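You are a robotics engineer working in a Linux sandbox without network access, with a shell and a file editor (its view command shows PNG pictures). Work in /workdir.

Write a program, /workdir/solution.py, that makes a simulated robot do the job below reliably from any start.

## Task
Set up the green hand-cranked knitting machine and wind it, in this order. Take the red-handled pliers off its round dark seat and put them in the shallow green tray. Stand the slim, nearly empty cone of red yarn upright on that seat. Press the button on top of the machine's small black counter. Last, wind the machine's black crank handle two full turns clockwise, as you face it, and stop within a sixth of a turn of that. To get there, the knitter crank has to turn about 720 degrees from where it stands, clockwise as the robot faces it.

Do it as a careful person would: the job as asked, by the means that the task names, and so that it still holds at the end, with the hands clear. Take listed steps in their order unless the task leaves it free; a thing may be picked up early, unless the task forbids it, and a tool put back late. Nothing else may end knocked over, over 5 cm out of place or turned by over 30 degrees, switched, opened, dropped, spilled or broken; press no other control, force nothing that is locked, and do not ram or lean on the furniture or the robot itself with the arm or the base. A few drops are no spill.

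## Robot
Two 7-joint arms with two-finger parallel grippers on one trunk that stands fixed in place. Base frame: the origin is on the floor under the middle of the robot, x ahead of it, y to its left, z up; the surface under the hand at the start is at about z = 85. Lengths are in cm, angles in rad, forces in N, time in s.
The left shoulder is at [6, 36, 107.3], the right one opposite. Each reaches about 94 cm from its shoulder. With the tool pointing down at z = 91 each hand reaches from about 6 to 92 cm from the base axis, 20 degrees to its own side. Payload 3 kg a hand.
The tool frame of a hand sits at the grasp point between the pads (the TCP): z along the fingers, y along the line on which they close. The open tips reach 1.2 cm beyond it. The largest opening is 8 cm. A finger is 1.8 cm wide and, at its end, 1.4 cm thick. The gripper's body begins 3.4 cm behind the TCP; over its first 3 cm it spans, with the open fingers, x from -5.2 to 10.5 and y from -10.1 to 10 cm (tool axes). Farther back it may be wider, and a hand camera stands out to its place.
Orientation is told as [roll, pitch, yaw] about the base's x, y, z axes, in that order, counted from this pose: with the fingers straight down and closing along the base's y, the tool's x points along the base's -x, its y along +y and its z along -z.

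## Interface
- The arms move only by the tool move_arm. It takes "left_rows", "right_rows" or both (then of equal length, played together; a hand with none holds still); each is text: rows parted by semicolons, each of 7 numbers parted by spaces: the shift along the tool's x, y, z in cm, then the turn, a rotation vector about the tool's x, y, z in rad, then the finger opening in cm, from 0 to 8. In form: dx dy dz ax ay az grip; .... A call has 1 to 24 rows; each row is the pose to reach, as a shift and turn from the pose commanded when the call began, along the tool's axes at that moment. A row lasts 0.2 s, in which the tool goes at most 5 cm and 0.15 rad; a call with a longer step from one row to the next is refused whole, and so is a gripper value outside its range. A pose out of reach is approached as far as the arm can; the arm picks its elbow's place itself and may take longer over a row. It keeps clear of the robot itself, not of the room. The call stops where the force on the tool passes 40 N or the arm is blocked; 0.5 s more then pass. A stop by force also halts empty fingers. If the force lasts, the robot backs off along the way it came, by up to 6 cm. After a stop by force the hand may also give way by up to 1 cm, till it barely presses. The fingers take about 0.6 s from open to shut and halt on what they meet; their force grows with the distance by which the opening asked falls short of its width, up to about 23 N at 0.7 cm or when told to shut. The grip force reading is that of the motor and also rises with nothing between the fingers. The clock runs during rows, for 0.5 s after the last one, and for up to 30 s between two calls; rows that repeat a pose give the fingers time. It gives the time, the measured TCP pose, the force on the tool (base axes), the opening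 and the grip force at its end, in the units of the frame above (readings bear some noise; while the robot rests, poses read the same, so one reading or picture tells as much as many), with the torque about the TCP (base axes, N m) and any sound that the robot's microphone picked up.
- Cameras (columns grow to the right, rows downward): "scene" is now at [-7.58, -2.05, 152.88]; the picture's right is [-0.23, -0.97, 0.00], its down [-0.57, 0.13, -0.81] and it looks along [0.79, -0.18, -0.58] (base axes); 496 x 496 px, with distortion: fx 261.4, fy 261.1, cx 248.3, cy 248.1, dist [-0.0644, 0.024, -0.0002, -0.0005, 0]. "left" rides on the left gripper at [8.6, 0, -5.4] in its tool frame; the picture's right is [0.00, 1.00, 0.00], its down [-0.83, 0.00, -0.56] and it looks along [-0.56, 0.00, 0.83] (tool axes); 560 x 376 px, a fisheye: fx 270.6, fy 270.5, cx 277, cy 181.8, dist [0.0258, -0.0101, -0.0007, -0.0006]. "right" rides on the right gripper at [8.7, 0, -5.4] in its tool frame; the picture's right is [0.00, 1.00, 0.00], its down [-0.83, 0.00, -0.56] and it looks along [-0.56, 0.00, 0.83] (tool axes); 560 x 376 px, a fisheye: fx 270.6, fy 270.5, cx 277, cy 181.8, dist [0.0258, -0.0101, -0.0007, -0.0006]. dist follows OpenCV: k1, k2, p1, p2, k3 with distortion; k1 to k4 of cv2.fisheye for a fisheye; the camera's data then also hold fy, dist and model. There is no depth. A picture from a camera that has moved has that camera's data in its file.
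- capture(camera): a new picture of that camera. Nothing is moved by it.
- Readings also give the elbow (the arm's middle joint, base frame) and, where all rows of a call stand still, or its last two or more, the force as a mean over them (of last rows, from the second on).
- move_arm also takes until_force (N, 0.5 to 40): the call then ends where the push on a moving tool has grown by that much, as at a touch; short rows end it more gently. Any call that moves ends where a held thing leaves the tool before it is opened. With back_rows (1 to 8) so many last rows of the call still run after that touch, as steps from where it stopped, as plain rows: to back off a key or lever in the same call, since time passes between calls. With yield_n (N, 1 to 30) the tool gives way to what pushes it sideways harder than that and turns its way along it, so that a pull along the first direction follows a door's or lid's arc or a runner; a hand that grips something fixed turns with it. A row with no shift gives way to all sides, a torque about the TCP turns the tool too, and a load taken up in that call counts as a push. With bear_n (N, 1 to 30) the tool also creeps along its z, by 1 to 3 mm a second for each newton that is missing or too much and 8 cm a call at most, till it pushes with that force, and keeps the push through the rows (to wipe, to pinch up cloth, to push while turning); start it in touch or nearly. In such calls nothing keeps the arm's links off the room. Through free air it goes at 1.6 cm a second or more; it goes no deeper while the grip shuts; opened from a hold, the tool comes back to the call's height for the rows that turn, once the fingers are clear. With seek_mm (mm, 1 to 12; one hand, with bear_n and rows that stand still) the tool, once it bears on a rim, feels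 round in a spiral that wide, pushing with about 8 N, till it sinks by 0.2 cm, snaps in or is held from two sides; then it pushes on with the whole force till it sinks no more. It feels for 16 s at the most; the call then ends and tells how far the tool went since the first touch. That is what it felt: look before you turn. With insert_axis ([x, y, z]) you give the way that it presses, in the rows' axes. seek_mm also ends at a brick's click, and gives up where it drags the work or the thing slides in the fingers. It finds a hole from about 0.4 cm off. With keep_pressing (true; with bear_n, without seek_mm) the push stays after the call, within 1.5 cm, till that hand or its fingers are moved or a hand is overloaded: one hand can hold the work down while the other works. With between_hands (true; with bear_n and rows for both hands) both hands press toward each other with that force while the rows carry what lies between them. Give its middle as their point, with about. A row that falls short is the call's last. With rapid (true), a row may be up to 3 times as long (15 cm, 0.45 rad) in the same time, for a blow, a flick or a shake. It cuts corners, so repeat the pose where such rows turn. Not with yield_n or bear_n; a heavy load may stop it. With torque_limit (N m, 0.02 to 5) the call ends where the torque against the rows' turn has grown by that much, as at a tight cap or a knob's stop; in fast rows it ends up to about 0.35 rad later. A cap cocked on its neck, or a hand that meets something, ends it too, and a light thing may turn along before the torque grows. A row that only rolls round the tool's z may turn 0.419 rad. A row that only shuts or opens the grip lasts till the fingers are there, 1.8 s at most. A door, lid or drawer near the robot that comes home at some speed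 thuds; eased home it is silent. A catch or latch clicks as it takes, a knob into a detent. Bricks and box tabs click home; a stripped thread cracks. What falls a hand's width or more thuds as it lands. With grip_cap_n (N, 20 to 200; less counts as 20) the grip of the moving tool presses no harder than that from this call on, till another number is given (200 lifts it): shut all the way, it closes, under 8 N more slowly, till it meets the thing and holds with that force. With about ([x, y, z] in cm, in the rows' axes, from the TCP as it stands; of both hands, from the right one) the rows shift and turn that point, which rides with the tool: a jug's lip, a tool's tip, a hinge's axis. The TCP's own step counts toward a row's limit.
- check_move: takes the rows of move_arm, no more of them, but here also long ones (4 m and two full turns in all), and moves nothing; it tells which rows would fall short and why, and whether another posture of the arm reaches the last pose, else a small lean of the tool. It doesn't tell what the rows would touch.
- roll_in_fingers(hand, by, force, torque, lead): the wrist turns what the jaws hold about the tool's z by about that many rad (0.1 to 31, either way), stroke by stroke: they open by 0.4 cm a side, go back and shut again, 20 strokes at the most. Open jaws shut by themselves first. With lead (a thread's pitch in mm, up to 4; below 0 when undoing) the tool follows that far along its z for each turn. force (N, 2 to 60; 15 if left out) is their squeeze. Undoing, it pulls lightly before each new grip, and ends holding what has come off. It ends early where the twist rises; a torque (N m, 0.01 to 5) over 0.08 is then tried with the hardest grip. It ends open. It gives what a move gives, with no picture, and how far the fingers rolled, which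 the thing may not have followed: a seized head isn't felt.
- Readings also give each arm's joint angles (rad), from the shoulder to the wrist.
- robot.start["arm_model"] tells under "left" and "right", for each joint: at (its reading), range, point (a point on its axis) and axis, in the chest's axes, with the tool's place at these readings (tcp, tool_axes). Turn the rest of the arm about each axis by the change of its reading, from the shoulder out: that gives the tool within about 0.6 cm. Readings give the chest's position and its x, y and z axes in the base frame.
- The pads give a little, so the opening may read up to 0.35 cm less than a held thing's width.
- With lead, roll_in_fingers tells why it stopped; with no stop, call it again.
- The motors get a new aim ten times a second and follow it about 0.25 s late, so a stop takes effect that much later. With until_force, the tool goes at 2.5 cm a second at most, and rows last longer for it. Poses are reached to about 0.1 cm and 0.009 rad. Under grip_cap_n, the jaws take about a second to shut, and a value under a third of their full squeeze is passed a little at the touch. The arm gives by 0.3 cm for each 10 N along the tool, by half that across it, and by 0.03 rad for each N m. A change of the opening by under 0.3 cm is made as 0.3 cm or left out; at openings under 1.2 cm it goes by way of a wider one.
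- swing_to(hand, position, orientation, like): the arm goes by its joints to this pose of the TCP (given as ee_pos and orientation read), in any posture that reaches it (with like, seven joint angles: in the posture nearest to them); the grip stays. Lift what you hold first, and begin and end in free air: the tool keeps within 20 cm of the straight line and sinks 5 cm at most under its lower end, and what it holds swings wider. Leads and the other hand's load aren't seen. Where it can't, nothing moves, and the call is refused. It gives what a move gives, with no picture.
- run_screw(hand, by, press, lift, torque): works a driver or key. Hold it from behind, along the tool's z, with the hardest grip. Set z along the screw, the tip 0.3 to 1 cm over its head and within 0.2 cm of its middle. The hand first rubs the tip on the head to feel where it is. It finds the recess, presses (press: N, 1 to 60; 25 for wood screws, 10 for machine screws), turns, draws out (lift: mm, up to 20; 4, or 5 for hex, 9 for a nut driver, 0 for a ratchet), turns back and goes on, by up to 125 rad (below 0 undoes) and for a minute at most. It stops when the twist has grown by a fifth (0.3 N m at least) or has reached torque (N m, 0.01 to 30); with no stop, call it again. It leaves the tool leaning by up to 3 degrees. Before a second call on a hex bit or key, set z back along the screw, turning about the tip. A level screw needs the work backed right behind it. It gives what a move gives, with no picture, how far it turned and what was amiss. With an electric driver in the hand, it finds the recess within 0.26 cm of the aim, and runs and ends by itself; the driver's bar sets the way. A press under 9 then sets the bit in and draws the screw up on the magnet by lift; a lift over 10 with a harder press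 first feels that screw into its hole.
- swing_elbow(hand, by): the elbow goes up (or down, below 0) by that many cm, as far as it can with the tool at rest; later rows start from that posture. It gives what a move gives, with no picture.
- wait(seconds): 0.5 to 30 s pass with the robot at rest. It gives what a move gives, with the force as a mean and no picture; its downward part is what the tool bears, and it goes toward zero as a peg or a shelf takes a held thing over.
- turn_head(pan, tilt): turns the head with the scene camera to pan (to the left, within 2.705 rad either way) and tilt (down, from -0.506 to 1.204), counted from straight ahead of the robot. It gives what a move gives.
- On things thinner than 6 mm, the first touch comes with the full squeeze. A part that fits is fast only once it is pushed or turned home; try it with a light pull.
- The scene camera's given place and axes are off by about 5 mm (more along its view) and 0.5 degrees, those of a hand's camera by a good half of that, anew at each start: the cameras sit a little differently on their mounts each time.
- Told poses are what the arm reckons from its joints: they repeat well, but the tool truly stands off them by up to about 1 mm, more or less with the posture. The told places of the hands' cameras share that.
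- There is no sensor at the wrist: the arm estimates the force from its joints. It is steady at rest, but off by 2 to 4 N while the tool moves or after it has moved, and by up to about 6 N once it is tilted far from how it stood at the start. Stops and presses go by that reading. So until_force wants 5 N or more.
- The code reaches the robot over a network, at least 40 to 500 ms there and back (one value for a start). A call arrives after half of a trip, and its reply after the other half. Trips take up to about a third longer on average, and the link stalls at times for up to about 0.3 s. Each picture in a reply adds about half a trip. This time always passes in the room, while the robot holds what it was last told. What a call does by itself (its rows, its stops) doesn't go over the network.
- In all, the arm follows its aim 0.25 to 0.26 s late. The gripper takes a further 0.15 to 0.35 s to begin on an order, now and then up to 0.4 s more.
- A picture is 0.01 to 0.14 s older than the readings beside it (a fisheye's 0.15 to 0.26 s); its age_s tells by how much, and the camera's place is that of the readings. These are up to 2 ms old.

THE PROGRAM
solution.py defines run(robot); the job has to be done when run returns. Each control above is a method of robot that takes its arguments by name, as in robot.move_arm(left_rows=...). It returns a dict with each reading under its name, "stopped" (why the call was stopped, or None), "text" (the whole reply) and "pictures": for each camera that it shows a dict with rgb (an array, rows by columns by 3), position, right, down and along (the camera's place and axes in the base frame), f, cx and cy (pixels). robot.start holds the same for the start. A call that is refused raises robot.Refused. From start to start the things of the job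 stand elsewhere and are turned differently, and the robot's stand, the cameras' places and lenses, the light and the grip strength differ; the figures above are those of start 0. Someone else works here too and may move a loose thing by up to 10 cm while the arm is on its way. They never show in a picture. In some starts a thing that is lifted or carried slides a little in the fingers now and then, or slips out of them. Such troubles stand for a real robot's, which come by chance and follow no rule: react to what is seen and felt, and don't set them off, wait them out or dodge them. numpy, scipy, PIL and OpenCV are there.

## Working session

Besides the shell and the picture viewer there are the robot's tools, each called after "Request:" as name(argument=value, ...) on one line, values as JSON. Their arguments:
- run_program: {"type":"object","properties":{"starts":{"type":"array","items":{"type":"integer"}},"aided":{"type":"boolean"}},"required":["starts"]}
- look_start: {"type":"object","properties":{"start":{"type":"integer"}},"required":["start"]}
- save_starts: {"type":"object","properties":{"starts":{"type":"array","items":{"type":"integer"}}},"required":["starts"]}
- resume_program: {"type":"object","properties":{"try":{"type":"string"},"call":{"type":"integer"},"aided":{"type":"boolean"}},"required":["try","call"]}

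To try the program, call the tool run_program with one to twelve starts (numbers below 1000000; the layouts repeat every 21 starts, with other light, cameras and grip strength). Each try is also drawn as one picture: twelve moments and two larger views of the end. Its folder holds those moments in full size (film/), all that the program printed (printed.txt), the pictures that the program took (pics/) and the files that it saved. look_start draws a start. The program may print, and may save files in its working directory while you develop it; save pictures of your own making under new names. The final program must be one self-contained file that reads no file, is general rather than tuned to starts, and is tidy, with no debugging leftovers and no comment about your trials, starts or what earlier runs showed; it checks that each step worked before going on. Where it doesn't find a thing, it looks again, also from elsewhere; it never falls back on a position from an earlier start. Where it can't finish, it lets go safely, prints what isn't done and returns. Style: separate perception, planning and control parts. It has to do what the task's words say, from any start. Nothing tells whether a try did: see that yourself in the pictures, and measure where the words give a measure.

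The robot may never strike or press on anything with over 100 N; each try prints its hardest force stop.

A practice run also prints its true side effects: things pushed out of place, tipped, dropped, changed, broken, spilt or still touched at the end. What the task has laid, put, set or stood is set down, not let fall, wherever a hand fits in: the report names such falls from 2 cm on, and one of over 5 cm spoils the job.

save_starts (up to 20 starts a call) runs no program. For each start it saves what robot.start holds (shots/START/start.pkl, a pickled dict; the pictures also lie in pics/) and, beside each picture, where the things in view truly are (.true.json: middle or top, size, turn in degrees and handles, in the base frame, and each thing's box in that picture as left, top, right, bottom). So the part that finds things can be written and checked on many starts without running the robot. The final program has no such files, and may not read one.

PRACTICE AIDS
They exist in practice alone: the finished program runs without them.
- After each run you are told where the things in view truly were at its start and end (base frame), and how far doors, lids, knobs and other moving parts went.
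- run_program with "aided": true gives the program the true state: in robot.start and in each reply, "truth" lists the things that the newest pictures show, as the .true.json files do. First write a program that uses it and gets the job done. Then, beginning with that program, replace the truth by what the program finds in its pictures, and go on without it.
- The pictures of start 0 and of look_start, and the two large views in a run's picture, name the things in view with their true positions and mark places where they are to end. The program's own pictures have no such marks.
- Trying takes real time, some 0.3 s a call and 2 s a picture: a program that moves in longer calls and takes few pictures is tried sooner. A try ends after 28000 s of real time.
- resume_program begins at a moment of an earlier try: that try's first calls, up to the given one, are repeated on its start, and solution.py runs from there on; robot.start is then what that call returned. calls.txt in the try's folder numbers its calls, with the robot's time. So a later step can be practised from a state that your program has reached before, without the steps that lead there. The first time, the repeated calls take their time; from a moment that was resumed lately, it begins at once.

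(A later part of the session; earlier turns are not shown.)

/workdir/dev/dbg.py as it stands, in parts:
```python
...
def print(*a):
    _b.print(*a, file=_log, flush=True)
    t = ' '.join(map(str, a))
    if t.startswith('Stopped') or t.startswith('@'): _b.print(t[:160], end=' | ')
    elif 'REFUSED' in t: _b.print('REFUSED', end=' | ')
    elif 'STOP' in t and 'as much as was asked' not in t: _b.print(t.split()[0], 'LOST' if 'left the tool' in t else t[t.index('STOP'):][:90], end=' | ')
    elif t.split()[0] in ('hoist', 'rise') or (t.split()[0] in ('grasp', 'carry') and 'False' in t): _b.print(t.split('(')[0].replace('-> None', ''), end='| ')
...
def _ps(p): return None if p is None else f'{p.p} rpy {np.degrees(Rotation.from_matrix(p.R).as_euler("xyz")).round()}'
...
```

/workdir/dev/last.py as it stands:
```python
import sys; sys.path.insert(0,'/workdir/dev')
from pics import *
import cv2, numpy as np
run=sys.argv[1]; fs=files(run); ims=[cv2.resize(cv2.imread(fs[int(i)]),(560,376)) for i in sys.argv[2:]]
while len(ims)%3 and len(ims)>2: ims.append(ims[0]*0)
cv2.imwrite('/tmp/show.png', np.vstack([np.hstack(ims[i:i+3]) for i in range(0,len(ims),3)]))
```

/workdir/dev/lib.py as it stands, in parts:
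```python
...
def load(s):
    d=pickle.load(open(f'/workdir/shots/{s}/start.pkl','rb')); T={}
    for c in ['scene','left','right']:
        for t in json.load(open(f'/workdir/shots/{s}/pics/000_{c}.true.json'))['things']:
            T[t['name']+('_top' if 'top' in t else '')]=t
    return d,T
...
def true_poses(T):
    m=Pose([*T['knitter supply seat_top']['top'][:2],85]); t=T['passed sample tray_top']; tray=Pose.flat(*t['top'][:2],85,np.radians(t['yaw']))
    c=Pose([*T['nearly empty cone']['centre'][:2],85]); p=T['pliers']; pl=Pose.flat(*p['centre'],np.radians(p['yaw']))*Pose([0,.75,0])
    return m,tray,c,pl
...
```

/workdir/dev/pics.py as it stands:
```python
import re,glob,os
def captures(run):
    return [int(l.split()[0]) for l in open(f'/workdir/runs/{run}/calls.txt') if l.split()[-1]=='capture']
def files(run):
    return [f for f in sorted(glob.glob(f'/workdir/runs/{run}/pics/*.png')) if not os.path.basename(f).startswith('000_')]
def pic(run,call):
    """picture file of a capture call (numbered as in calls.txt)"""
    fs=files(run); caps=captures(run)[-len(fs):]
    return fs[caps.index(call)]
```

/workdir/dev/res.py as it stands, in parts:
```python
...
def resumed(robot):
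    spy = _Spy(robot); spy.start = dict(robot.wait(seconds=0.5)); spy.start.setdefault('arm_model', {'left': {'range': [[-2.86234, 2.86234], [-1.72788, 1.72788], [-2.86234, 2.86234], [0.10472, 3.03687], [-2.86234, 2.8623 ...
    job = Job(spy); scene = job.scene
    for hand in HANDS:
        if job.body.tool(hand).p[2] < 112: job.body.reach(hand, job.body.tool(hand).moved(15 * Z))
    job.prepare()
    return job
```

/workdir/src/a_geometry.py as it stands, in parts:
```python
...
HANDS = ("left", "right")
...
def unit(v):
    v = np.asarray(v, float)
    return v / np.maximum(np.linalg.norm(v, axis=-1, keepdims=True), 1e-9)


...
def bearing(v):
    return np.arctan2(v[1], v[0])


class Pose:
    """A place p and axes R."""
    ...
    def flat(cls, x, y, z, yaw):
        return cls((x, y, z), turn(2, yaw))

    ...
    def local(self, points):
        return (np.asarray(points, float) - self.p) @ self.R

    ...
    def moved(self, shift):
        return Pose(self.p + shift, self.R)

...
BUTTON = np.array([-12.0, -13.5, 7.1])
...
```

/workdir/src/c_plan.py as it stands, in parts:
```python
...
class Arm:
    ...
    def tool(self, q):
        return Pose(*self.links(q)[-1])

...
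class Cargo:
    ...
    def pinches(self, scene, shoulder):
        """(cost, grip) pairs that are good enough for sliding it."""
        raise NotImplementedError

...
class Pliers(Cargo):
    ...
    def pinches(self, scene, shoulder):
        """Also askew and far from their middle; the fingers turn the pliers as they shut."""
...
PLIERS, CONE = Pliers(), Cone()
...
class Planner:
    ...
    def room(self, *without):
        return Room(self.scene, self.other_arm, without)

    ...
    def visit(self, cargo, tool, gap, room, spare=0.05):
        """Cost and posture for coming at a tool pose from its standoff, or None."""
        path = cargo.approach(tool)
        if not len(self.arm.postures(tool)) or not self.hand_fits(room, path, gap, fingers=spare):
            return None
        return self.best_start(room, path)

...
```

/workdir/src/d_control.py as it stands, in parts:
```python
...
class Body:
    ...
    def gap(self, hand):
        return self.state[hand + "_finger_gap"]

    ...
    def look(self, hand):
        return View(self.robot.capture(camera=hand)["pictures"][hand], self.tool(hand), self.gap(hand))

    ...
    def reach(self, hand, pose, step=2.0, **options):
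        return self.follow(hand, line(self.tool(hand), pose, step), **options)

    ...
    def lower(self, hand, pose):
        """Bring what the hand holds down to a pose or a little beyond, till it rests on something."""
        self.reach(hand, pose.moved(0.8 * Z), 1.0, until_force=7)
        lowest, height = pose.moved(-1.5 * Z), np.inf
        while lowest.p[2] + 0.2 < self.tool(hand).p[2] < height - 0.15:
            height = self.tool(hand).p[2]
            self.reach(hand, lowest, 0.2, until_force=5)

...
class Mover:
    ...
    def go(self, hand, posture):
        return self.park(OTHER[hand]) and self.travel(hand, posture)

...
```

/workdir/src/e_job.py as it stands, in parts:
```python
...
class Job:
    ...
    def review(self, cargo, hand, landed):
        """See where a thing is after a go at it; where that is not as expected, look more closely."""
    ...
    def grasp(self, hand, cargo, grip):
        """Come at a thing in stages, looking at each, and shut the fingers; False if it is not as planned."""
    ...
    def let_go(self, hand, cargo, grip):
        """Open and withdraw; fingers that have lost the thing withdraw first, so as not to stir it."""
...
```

View /tmp/show.png

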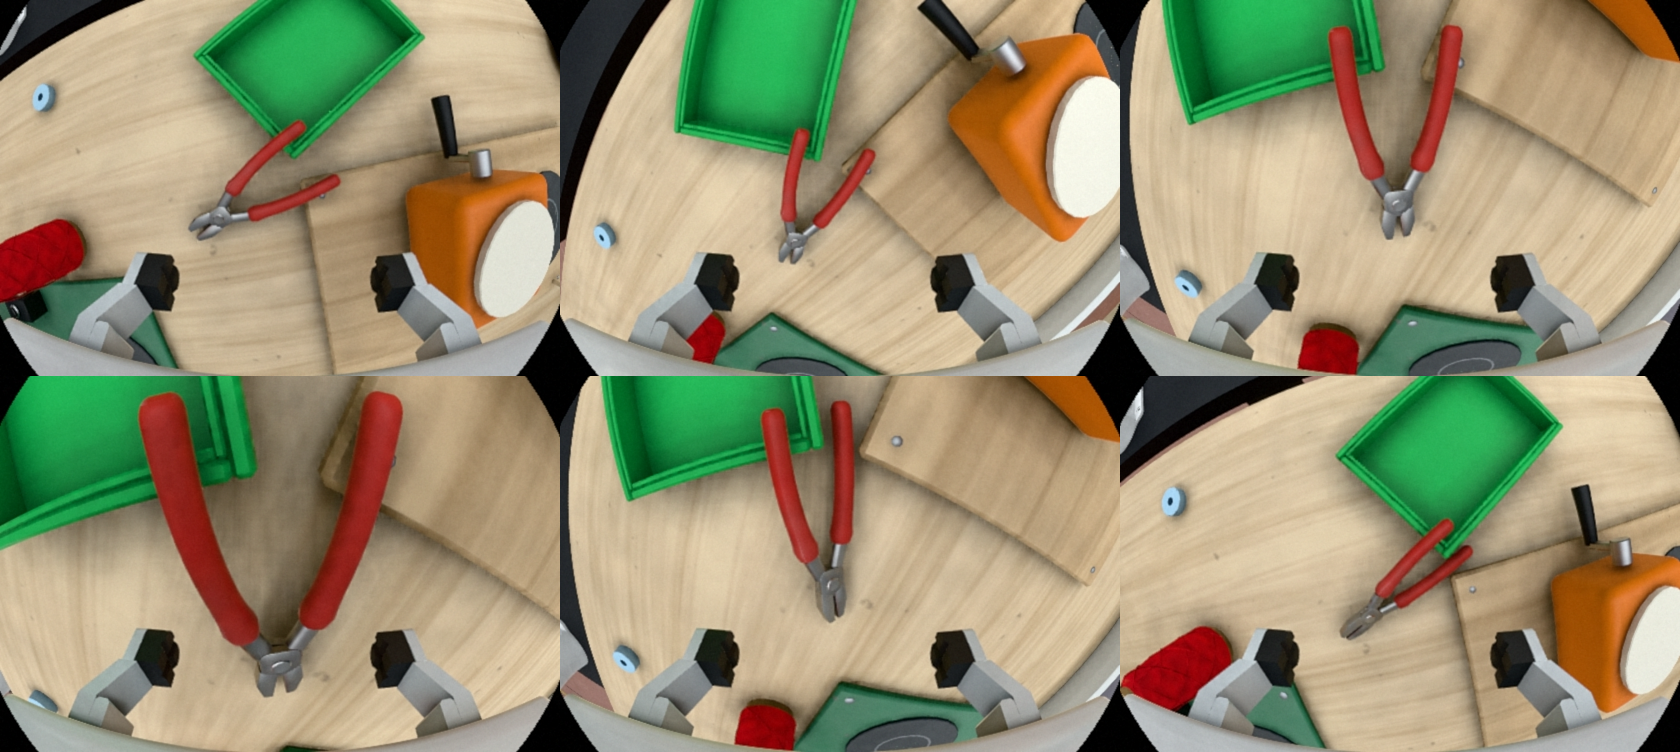

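```bash
cd /workdir && cat > dev/x.py <<'EOF'


def run(robot):
    job = resumed(robot); scene, body = job.scene, job.body
    def tell(tag):
        print('@' + tag, 'true', _TRUE['pliers'], 'tray', _TRUE.get('passed sample tray'), 'gap', body.gap(hand))
    hand = 'left'
    print('@seen', _ps(scene.pliers), round(scene.spread, 2)); tell('start')
    def pinch():
        for hand in HANDS:
            planner = job.mover.planner(hand); room = planner.room()
            for cost, grip in sorted(PLIERS.pinches(scene, planner.arm.shoulder), key=lambda o: o[0]):
                if grip.hold.p[0] > 3.5 and (v := planner.visit(PLIERS, scene.pliers * grip.reach, grip.opening, room)):
                    return hand, v[1], grip
    for k in range(3):
        hand, posture, grip = pinch()
        job.mover.go(hand, posture)
        if job.grasp(hand, PLIERS, grip): break
        job.let_go(hand, PLIERS, grip); job.review(PLIERS, hand, False)
    body.look(hand); tell('pinched')
    way = unit(scene.pliers.R[:, 0] * (1, 1, 0))
    body.reach(hand, body.tool(hand).moved(9 * way), 1.0); body.look(hand); tell('pulled')
    body.reach(hand, body.tool(hand).moved(10 * Z), 1.0); body.look(hand); tell('lifted')
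    body.reach(hand, body.tool(hand).moved(-6 * way), 2.0); body.reach(hand, body.tool(hand).moved(6 * way), 2.0); body.look(hand); tell('shaken')
    body.lower(hand, body.tool(hand).moved(-10 * Z)); job.let_go(hand, PLIERS, grip); body.look(hand); tell('end')
EOF
./build.sh dev/dbg.py dev/res.py dev/x.py; cat build.sh
```

```text
2130 solution.py
#!/bin/bash
cd /workdir
python - "$@" <<'P'
import glob,sys
parts=[open(f).read().strip('\n') for f in sorted(glob.glob('src/*.py'))+sys.argv[1:]]
open('solution.py','w').write('\n\n\n'.join(parts)+'\n')
P
python -c "import ast;ast.parse(open('solution.py').read())" && wc -l solution.py
```

Request:
resume_program(try="021_start110", call=39, aided=true)

```text
start 110: the program ran to its end; ended at 147 s after 50 calls; force stops 0; side effects: none; picture: runs/023_start110/film.png
truly, at the start (base frame, cm): pliers middle [81.7, -5.3, 87.9], turned -127.0 degrees; passed sample tray top [43.6, 32.7, 85.4], turned 122.0 degrees; nearly empty cone middle [60.4, -5.2, 93.7], turned 12.0 degrees; knitter supply seat top [81.0, -5.0, 87.1], turned -90.0 degrees; knitter zero button middle [69.0, -18.5, 91.6], slid to -0.0 (shut 0.0, open 0.4); knitter crank middle [62.8, -32.0, 99.0], turned to 0.0 degrees (shut 0.0, open 360.0); knitter cam ring middle [82.0, -32.1, 110.3], turned to 0.0 degrees (shut 0.0, open 360.0); passed sample tray middle [43.6, 32.7, 86.7], turned 122.0 degrees; hand winder platter middle [68.0, 45.5, 98.7], turned to 0.0 degrees (shut 0.0, open 360.0); hand winder crank middle [56.7, 45.5, 90.2], turned to 0.0 degrees (shut 0.0, open 360.0); wax ring middle [39.0, -5.1, 85.8], turned 90.0 degrees
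truly, at the end (base frame, cm): pliers middle [60.5, 14.3, 85.8], turned -66.0 degrees; passed sample tray top [43.8, 32.9, 85.4], turned 124.0 degrees; nearly empty cone middle [60.4, -5.2, 93.7], turned 12.0 degrees; knitter supply seat top [81.0, -5.0, 87.1], turned -90.0 degrees; knitter zero button middle [69.0, -18.5, 91.6], slid to -0.0 (shut 0.0, open 0.4); knitter crank middle [62.8, -32.0, 99.0], turned to 0.0 degrees (shut 0.0, open 360.0); wax ring middle [39.0, -5.1, 85.8], turned 90.0 degrees; passed sample tray middle [43.8, 32.9, 86.7], turned 124.0 degrees; hand winder platter middle [68.0, 45.5, 98.7], turned to 0.0 degrees (shut 0.0, open 360.0); hand winder crank middle [56.7, 45.5, 90.2], turned to 0.0 degrees (shut 0.0, open 360.0); guides drawer middle [49.2, -20.0, 70.7], slid to 0.0 (shut 0.0, open 36.0)
truly, parts that move: knitter zero button slides from 0 (shut) to 4 (open) mm: -0 at the start, -0 to -0 on the way, -0 at the end; knitter crank turns from 0 (shut) to 360 (open) degrees: 0 at the start, 0 to 0 on the way, 0 at the end; knitter cam ring turns from 0 (shut) to 360 (open) degrees: 0 at the start, 0 to 0 on the way, 0 at the end; hand winder platter turns from 0 (shut) to 360 (open) degrees: 0 at the start, 0 to 0 on the way, 0 at the end; hand winder crank turns from 0 (shut) to 360 (open) degrees: 0 at the start, 0 to 0 on the way, 0 at the end; guides drawer slides from 0 (shut) to 360 (open) mm: 0 at the start, 0 to 0 on the way, 0 at the end
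@seen [58.62 22.49 86.58] rpy [-12.  10. -69.] 0.22 | @start true ([57.5, 22.3, 87.7], -63.0, 18) tray ([43.5, 32.8, 86.7], 122.0, 0) gap 8.01 | @pinched true ([57.9, 22.6, 87.7], -67.0, 22) tray ([43.8, 32.9, 86.7], 124.0, 0) gap 2.66 | @pulled true ([61.2, 14.3, 87.6], -67.0, 21) tray ([43.8, 32.9, 86.7], 124.0, 0) gap 2.66 | @lifted true ([61.3, 14.2, 97.6], -67.0, 22) tray ([43.8, 32.9, 86.7], 124.0, 0) gap 2.66 | @shaken true ([61.2, 14.2, 97.7], -67.0, 22) tray ([43.8, 32.9, 86.7], 124.0, 0) gap 2.66 | @end true ([60.5, 14.3, 85.8], -66.0, 1) tray ([43.8, 32.9, 86.7], 124.0, 0) gap 8.01 |
```

Request:
resume_program(try="021_start110", call=55, aided=true)

```text
start 110: the program ran to its end; ended at 162 s after 50 calls; force stops 0; side effects: pliers was dropped, not set down; pliers was let fall 6 cm into its place; picture: runs/024_start110/film.png
truly, at the start (base frame, cm): pliers middle [81.7, -5.3, 87.9], turned -127.0 degrees; passed sample tray top [43.6, 32.7, 85.4], turned 122.0 degrees; nearly empty cone middle [60.4, -5.2, 93.7], turned 12.0 degrees; knitter supply seat top [81.0, -5.0, 87.1], turned -90.0 degrees; knitter zero button middle [69.0, -18.5, 91.6], slid to -0.0 (shut 0.0, open 0.4); knitter crank middle [62.8, -32.0, 99.0], turned to 0.0 degrees (shut 0.0, open 360.0); knitter cam ring middle [82.0, -32.1, 110.3], turned to 0.0 degrees (shut 0.0, open 360.0); passed sample tray middle [43.6, 32.7, 86.7], turned 122.0 degrees; hand winder platter middle [68.0, 45.5, 98.7], turned to 0.0 degrees (shut 0.0, open 360.0); hand winder crank middle [56.7, 45.5, 90.2], turned to 0.0 degrees (shut 0.0, open 360.0); wax ring middle [39.0, -5.1, 85.8], turned 90.0 degrees
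truly, at the end (base frame, cm): pliers middle [56.6, 10.9, 85.8], turned -32.0 degrees; passed sample tray top [42.7, 32.8, 85.4], turned 119.0 degrees; nearly empty cone middle [60.4, -5.2, 93.7], turned 12.0 degrees; knitter supply seat top [81.0, -5.0, 87.1], turned -90.0 degrees; knitter zero button middle [69.0, -18.5, 91.6], slid to -0.0 (shut 0.0, open 0.4); knitter crank middle [62.8, -32.0, 99.0], turned to 0.0 degrees (shut 0.0, open 360.0); wax ring middle [39.0, -5.1, 85.8], turned 90.0 degrees; passed sample tray middle [42.7, 32.8, 86.7], turned 119.0 degrees; hand winder crank middle [56.7, 45.5, 90.2], turned to 0.0 degrees (shut 0.0, open 360.0); guides drawer middle [49.2, -20.0, 70.7], slid to 0.0 (shut 0.0, open 36.0)
truly, parts that move: knitter zero button slides from 0 (shut) to 4 (open) mm: -0 at the start, -0 to -0 on the way, -0 at the end; knitter crank turns from 0 (shut) to 360 (open) degrees: 0 at the start, 0 to 0 on the way, 0 at the end; knitter cam ring turns from 0 (shut) to 360 (open) degrees: 0 at the start, 0 to 0 on the way, 0 at the end; hand winder platter turns from 0 (shut) to 360 (open) degrees: 0 at the start, 0 to 0 on the way, 0 at the end; hand winder crank turns from 0 (shut) to 360 (open) degrees: 0 at the start, 0 to 0 on the way, 0 at the end; guides drawer slides from 0 (shut) to 360 (open) mm: 0 at the start, 0 to 0 on the way, 0 at the end
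@seen [57.55 22.18 86.62] rpy [-37.  11. -68.] 0.05 | @start true ([57.0, 22.1, 87.6], -66.0, 41) tray ([43.4, 32.8, 86.7], 122.0, 0) gap 8.01 | #34 LOST | @pinched true ([57.5, 22.3, 88.2], -68.0, 88) tray ([42.7, 32.8, 86.7], 119.0, 0) gap 0.88 | @pulled true ([60.7, 13.9, 88.2], -69.0, 88) tray ([42.7, 32.8, 86.7], 119.0, 0) gap 0.88 | @lifted true ([60.7, 13.9, 98.2], -69.0, 88) tray ([42.7, 32.8, 86.7], 119.0, 0) gap 0.88 | @shaken true ([60.7, 14.0, 98.0], -69.0, 88) tray ([42.7, 32.8, 86.7], 119.0, 0) gap 0.88 | @end true ([56.6, 10.9, 85.8], -32.0, 1) tray ([42.7, 32.8, 86.7], 119.0, 0) gap 8.01 |
```

Request:
resume_program(try="021_start110", call=108, aided=true)

```text
start 110: the program ran to its end; ended at 280 s after 67 calls; force stops 0; side effects: none; picture: runs/025_start110/film.png
truly, at the start (base frame, cm): pliers middle [81.7, -5.3, 87.9], turned -127.0 degrees; passed sample tray top [43.6, 32.7, 85.4], turned 122.0 degrees; nearly empty cone middle [60.4, -5.2, 93.7], turned 12.0 degrees; knitter supply seat top [81.0, -5.0, 87.1], turned -90.0 degrees; knitter zero button middle [69.0, -18.5, 91.6], slid to -0.0 (shut 0.0, open 0.4); knitter crank middle [62.8, -32.0, 99.0], turned to 0.0 degrees (shut 0.0, open 360.0); knitter cam ring middle [82.0, -32.1, 110.3], turned to 0.0 degrees (shut 0.0, open 360.0); passed sample tray middle [43.6, 32.7, 86.7], turned 122.0 degrees; hand winder platter middle [68.0, 45.5, 98.7], turned to 0.0 degrees (shut 0.0, open 360.0); hand winder crank middle [56.7, 45.5, 90.2], turned to 0.0 degrees (shut 0.0, open 360.0); wax ring middle [39.0, -5.1, 85.8], turned 90.0 degrees
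truly, at the end (base frame, cm): pliers middle [45.8, 14.5, 85.8], turned -105.0 degrees; passed sample tray top [42.4, 33.2, 85.4], turned 120.0 degrees; nearly empty cone middle [60.4, -5.2, 93.7], turned 12.0 degrees; knitter supply seat top [81.0, -5.0, 87.1], turned -90.0 degrees; knitter zero button middle [69.0, -18.5, 91.6], slid to -0.0 (shut 0.0, open 0.4); knitter crank middle [62.8, -32.0, 99.0], turned to 0.0 degrees (shut 0.0, open 360.0); wax ring middle [39.0, -5.1, 85.8], turned 90.0 degrees; passed sample tray middle [42.4, 33.2, 86.7], turned 120.0 degrees; hand winder crank middle [56.7, 45.5, 90.2], turned to 0.0 degrees (shut 0.0, open 360.0); guides drawer middle [49.2, -20.0, 70.7], slid to 0.0 (shut 0.0, open 36.0); hand winder platter middle [68.0, 45.5, 98.7], turned to 0.0 degrees (shut 0.0, open 360.0)
truly, parts that move: knitter zero button slides from 0 (shut) to 4 (open) mm: -0 at the start, -0 to -0 on the way, -0 at the end; knitter crank turns from 0 (shut) to 360 (open) degrees: 0 at the start, 0 to 0 on the way, 0 at the end; knitter cam ring turns from 0 (shut) to 360 (open) degrees: 0 at the start, 0 to 0 on the way, 0 at the end; hand winder platter turns from 0 (shut) to 360 (open) degrees: 0 at the start, 0 to 0 on the way, 0 at the end; hand winder crank turns from 0 (shut) to 360 (open) degrees: 0 at the start, 0 to 0 on the way, 0 at the end; guides drawer slides from 0 (shut) to 360 (open) mm: 0 at the start, 0 to 0 on the way, 0 at the end
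@seen [51.42 22.34 87.  ] rpy [ -48.    8. -109.] 0.0 | @start true ([51.2, 22.1, 87.8], -106.0, 50) tray ([42.6, 33.0, 86.7], 120.0, 0) gap 8.01 | @pinched true ([51.6, 22.2, 88.3], -113.0, 80) tray ([42.6, 33.1, 86.7], 120.0, 0) gap 0.88 | @pulled true ([48.3, 13.8, 88.3], -113.0, 80) tray ([42.6, 33.1, 86.7], 120.0, 0) gap 0.88 | @lifted true ([48.3, 13.8, 98.3], -113.0, 80) tray ([42.6, 33.1, 86.7], 120.0, 0) gap 0.88 | @shaken true ([48.3, 13.8, 98.3], -113.0, 80) tray ([42.6, 33.1, 86.7], 120.0, 0) gap 0.88 | @end true ([45.8, 14.5, 85.8], -105.0, 1) tray ([42.4, 33.2, 86.7], 120.0, 0) gap 7.98 |
```

```bash
cd /workdir && cut -c1-190 runs/024_start110/log.txt | tail -38; python3 dev/last.py 024_start110 -7 -6 -5 -4 -3 -1
```

```text
   #27 swing_to l n=1 t=130.9 p=[59.32, 17.72, 98.42] o=[0.003, 0.0, 1.948] F=[-0.5, -0.9, 0.4] gap=8.01/0.1 q=[-1.52 -0.79  1.66  2.05  0.88  1.18  1.7 ] d=0.01
   #28 move_arm l n=1 t=131.7 p=[59.21, 17.87, 98.42] o=[0.002, 0.0, 1.944] F=[0.3, -1.0, 1.0] gap=8.01/0.1
   #29 capture left
spot pliers True [57.6  22.7  86.62] rpy [-37.  11. -68.] spread 0.06
   #30 move_arm l n=5 t=133.4 p=[59.43, 18.33, 90.39] o=[-0.007, 0.002, 1.944] F=[-0.3, 0.5, 0.1] gap=8.01/0.1
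   #31 capture left
spot pliers True [57.46 22.89 86.62] rpy [-37.  11. -69.] spread 0.06
   #32 move_arm l n=12 t=136.6 p=[59.13, 18.49, 86.36] o=[0.004, -0.002, 1.936] F=[0.3, 0.0, 0.7] gap=8.01/0.0
   #33 move_arm l n=18 t=141.0 p=[59.13, 18.46, 86.38] o=[0.004, -0.002, 1.936] F=[0.7, -0.3, 0.9] gap=2.34/14.6
   #34 move_arm l n=2 t=142.1 p=[59.12, 18.46, 86.41] o=[0.004, -0.004, 1.936] F=[-0.5, 0.0, 1.4] gap=0.88/45.4 STOP stopped in row 1 (left hand): the held thing left the tool; the commanded
grasp left pliers  -> True (0.1s)
   #35 capture left
      true pliers [57.5, 22.3, 88.2] -68.0 88
      true passed sample tray [42.7, 32.8, 86.7] 119.0 0
@pinched true ([57.5, 22.3, 88.2], -68.0, 88) tray ([42.7, 32.8, 86.7], 119.0, 0) gap 0.88
   #36 move_arm l n=9 t=144.6 p=[62.24, 10.02, 86.38] o=[0.004, -0.002, 1.936] F=[-0.6, -0.1, 0.4] gap=0.88/44.4
   #37 capture left
      true pliers [60.7, 13.9, 88.2] -69.0 88
@pulled true ([60.7, 13.9, 88.2], -69.0, 88) tray ([42.7, 32.8, 86.7], 119.0, 0) gap 0.88
   #38 move_arm l n=10 t=147.3 p=[62.28, 10.03, 96.39] o=[0.004, 0.0, 1.934] F=[0.9, -0.5, -1.3] gap=0.88/45.4
   #39 capture left
      true pliers [60.7, 13.9, 98.2] -69.0 88
@lifted true ([60.7, 13.9, 98.2], -69.0, 88) tray ([42.7, 32.8, 86.7], 119.0, 0) gap 0.88
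   #40 move_arm l n=3 t=148.6 p=[60.19, 15.57, 96.39] o=[0.004, 0.002, 1.934] F=[-0.6, -0.3, -2.8] gap=0.88/44.9
   #41 move_arm l n=4 t=150.0 p=[62.28, 10.08, 96.36] o=[0.004, 0.002, 1.936] F=[1.1, 0.7, -0.9] gap=0.88/45.5
   #42 capture left
      true pliers [60.7, 14.0, 98.0] -69.0 88
@shaken true ([60.7, 14.0, 98.0], -69.0, 88) tray ([42.7, 32.8, 86.7], 119.0, 0) gap 0.88
   #43 move_arm l n=10 t=154.5 p=[62.31, 10.04, 87.19] o=[0.004, 0.0, 1.936] F=[-0.5, -0.8, -1.8] gap=0.88/45.0
   #44 move_arm l n=12 t=156.1 p=[62.32, 10.05, 86.65] o=[0.002, -0.003, 1.934] F=[-0.3, -0.3, -3.2] gap=0.88/45.0 STOP stopped in row 5 (left hand): the force on the tool changed by as much
   #45 move_arm l n=9 t=157.3 p=[62.31, 10.07, 86.6] o=[0.002, -0.007, 1.936] F=[0.6, -0.3, -2.3] gap=0.88/45.3 STOP stopped in row 3 (left hand): the force on the tool changed by as much as
   #46 move_arm l n=2 t=158.9 p=[62.28, 10.11, 86.56] o=[0.002, -0.002, 1.936] F=[0.1, -0.3, -0.9] gap=6.19/0.1
   #47 move_arm l n=6 t=160.7 p=[62.32, 10.11, 98.61] o=[0.002, -0.002, 1.936] F=[0.3, -0.4, 0.6] gap=6.19/0.0
   #48 move_arm l n=2 t=162.0 p=[62.31, 10.11, 98.58] o=[0.002, -0.002, 1.936] F=[0.1, -0.4, 0.6] gap=8.01/0.0
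let_go left pliers  -> None (0.0s)
   #49 capture left
      true pliers [56.6, 10.9, 85.8] -32.0 1
@end true ([56.6, 10.9, 85.8], -32.0, 1) tray ([42.7, 32.8, 86.7], 119.0, 0) gap 8.01
```

View /tmp/show.png

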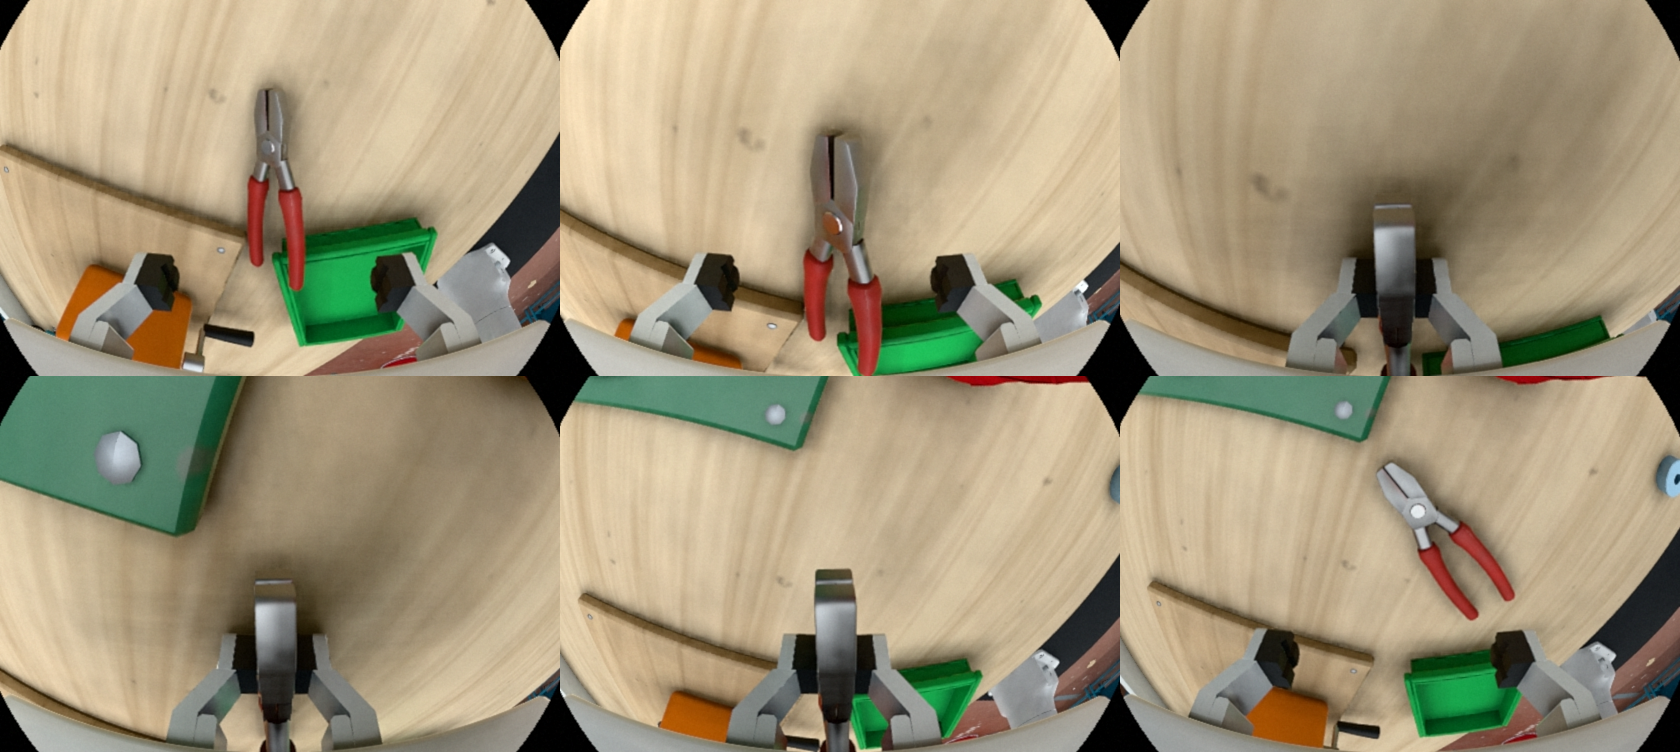

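```bash
cd /workdir && cat > /tmp/q.py <<'EOF'
exec(open('dev/lib.py').read())
import os
for s in range(21):
    if not os.path.exists(f'shots/{s}'): continue
    d,T=load(s); m,tray,c,pl=true_poses(T)
    b=T.get('knitter zero button'); v=np.array(b['centre'])-m.p; m=Pose.flat(*m.p,bearing(v)-bearing(BUTTON))
    o=f'{s} yaw {np.degrees(m.yaw):.0f} tray {m.local(tray.p)[:2].round(0)} cone {m.local(c.p)[:2].round(0)}'
    for k,t in T.items():
        if 'centre' in t and not k.startswith(('knitter','hand winder','pliers','passed','nearly','guides')):
            q=m.local(t['centre'])
            if q[1]<62 and -1<q[2]<20: o+=f' | {k} {q.round(0)}'
    print(o)
EOF
python3 /tmp/q.py
```

```text
0 yaw 0 tray [-29.   9.] cone [-36. -41.] | wax ring [-42. -30.   1.]
1 yaw 0 tray [-19.  22.] cone [-32. -15.] | wax ring [-42.  -7.   1.]
2 yaw 0 tray [-37.  40.] cone [-26.  -1.] | wax ring [-42.  -2.   1.]
3 yaw 0 tray [-23.  24.] cone [-32. -22.] | wax ring [-42. -22.   1.]
4 yaw 0 tray [-42.   8.] cone [-42. -33.] | wax ring [-42. -21.   1.]
5 yaw 0 tray [-37.  38.] cone [-21.  -0.] | wax ring [-42.  -0.   1.]
6 yaw 0 tray [-35.  16.] cone [-20.  -7.] | wax ring [-42. -25.   1.]
7 yaw 0 tray [-36.  22.] cone [-25. -12.] | wax ring [-42. -14.   1.]
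8 yaw 0 tray [-37.  20.] cone [-31.  -3.] | wax ring [-42. -13.   1.]
9 yaw 0 tray [-40.  26.] cone [-38.  -0.] | wax ring [-30. -17.   1.]
10 yaw 0 tray [-40.  17.] cone [-32. -16.]
11 yaw 0 tray [-42.  20.] cone [-26.   7.] | wax ring [-46. -17.   1.]
12 yaw 0 tray [-40.  35.] cone [-24.  -9.] | wax ring [-42.  -1.   1.]
13 yaw 0 tray [-36.  24.] cone [-33. -19.] | wax ring [-42. -25.   1.]
14 yaw 0 tray [-37.  24.] cone [-25.  -9.] | wax ring [-42. -22.   1.]
15 yaw 0 tray [-26.  23.] cone [-33. -27.] | wax ring [-42. -20.   1.]
16 yaw 0 tray [-32.  31.] cone [-29.  -9.] | wax ring [-42.  -1.   1.]
17 yaw 0 tray [-34.  34.] cone [-32. -19.]
18 yaw 0 tray [-38.  27.] cone [-26.   0.] | wax ring [-42. -20.   1.]
19 yaw 0 tray [-41.  31.] cone [-34. -29.] | wax ring [-37. -17.   1.]
20 yaw 0 tray [-26.  15.] cone [-20. -14.] | wax ring [-42. -14.   1.]
```

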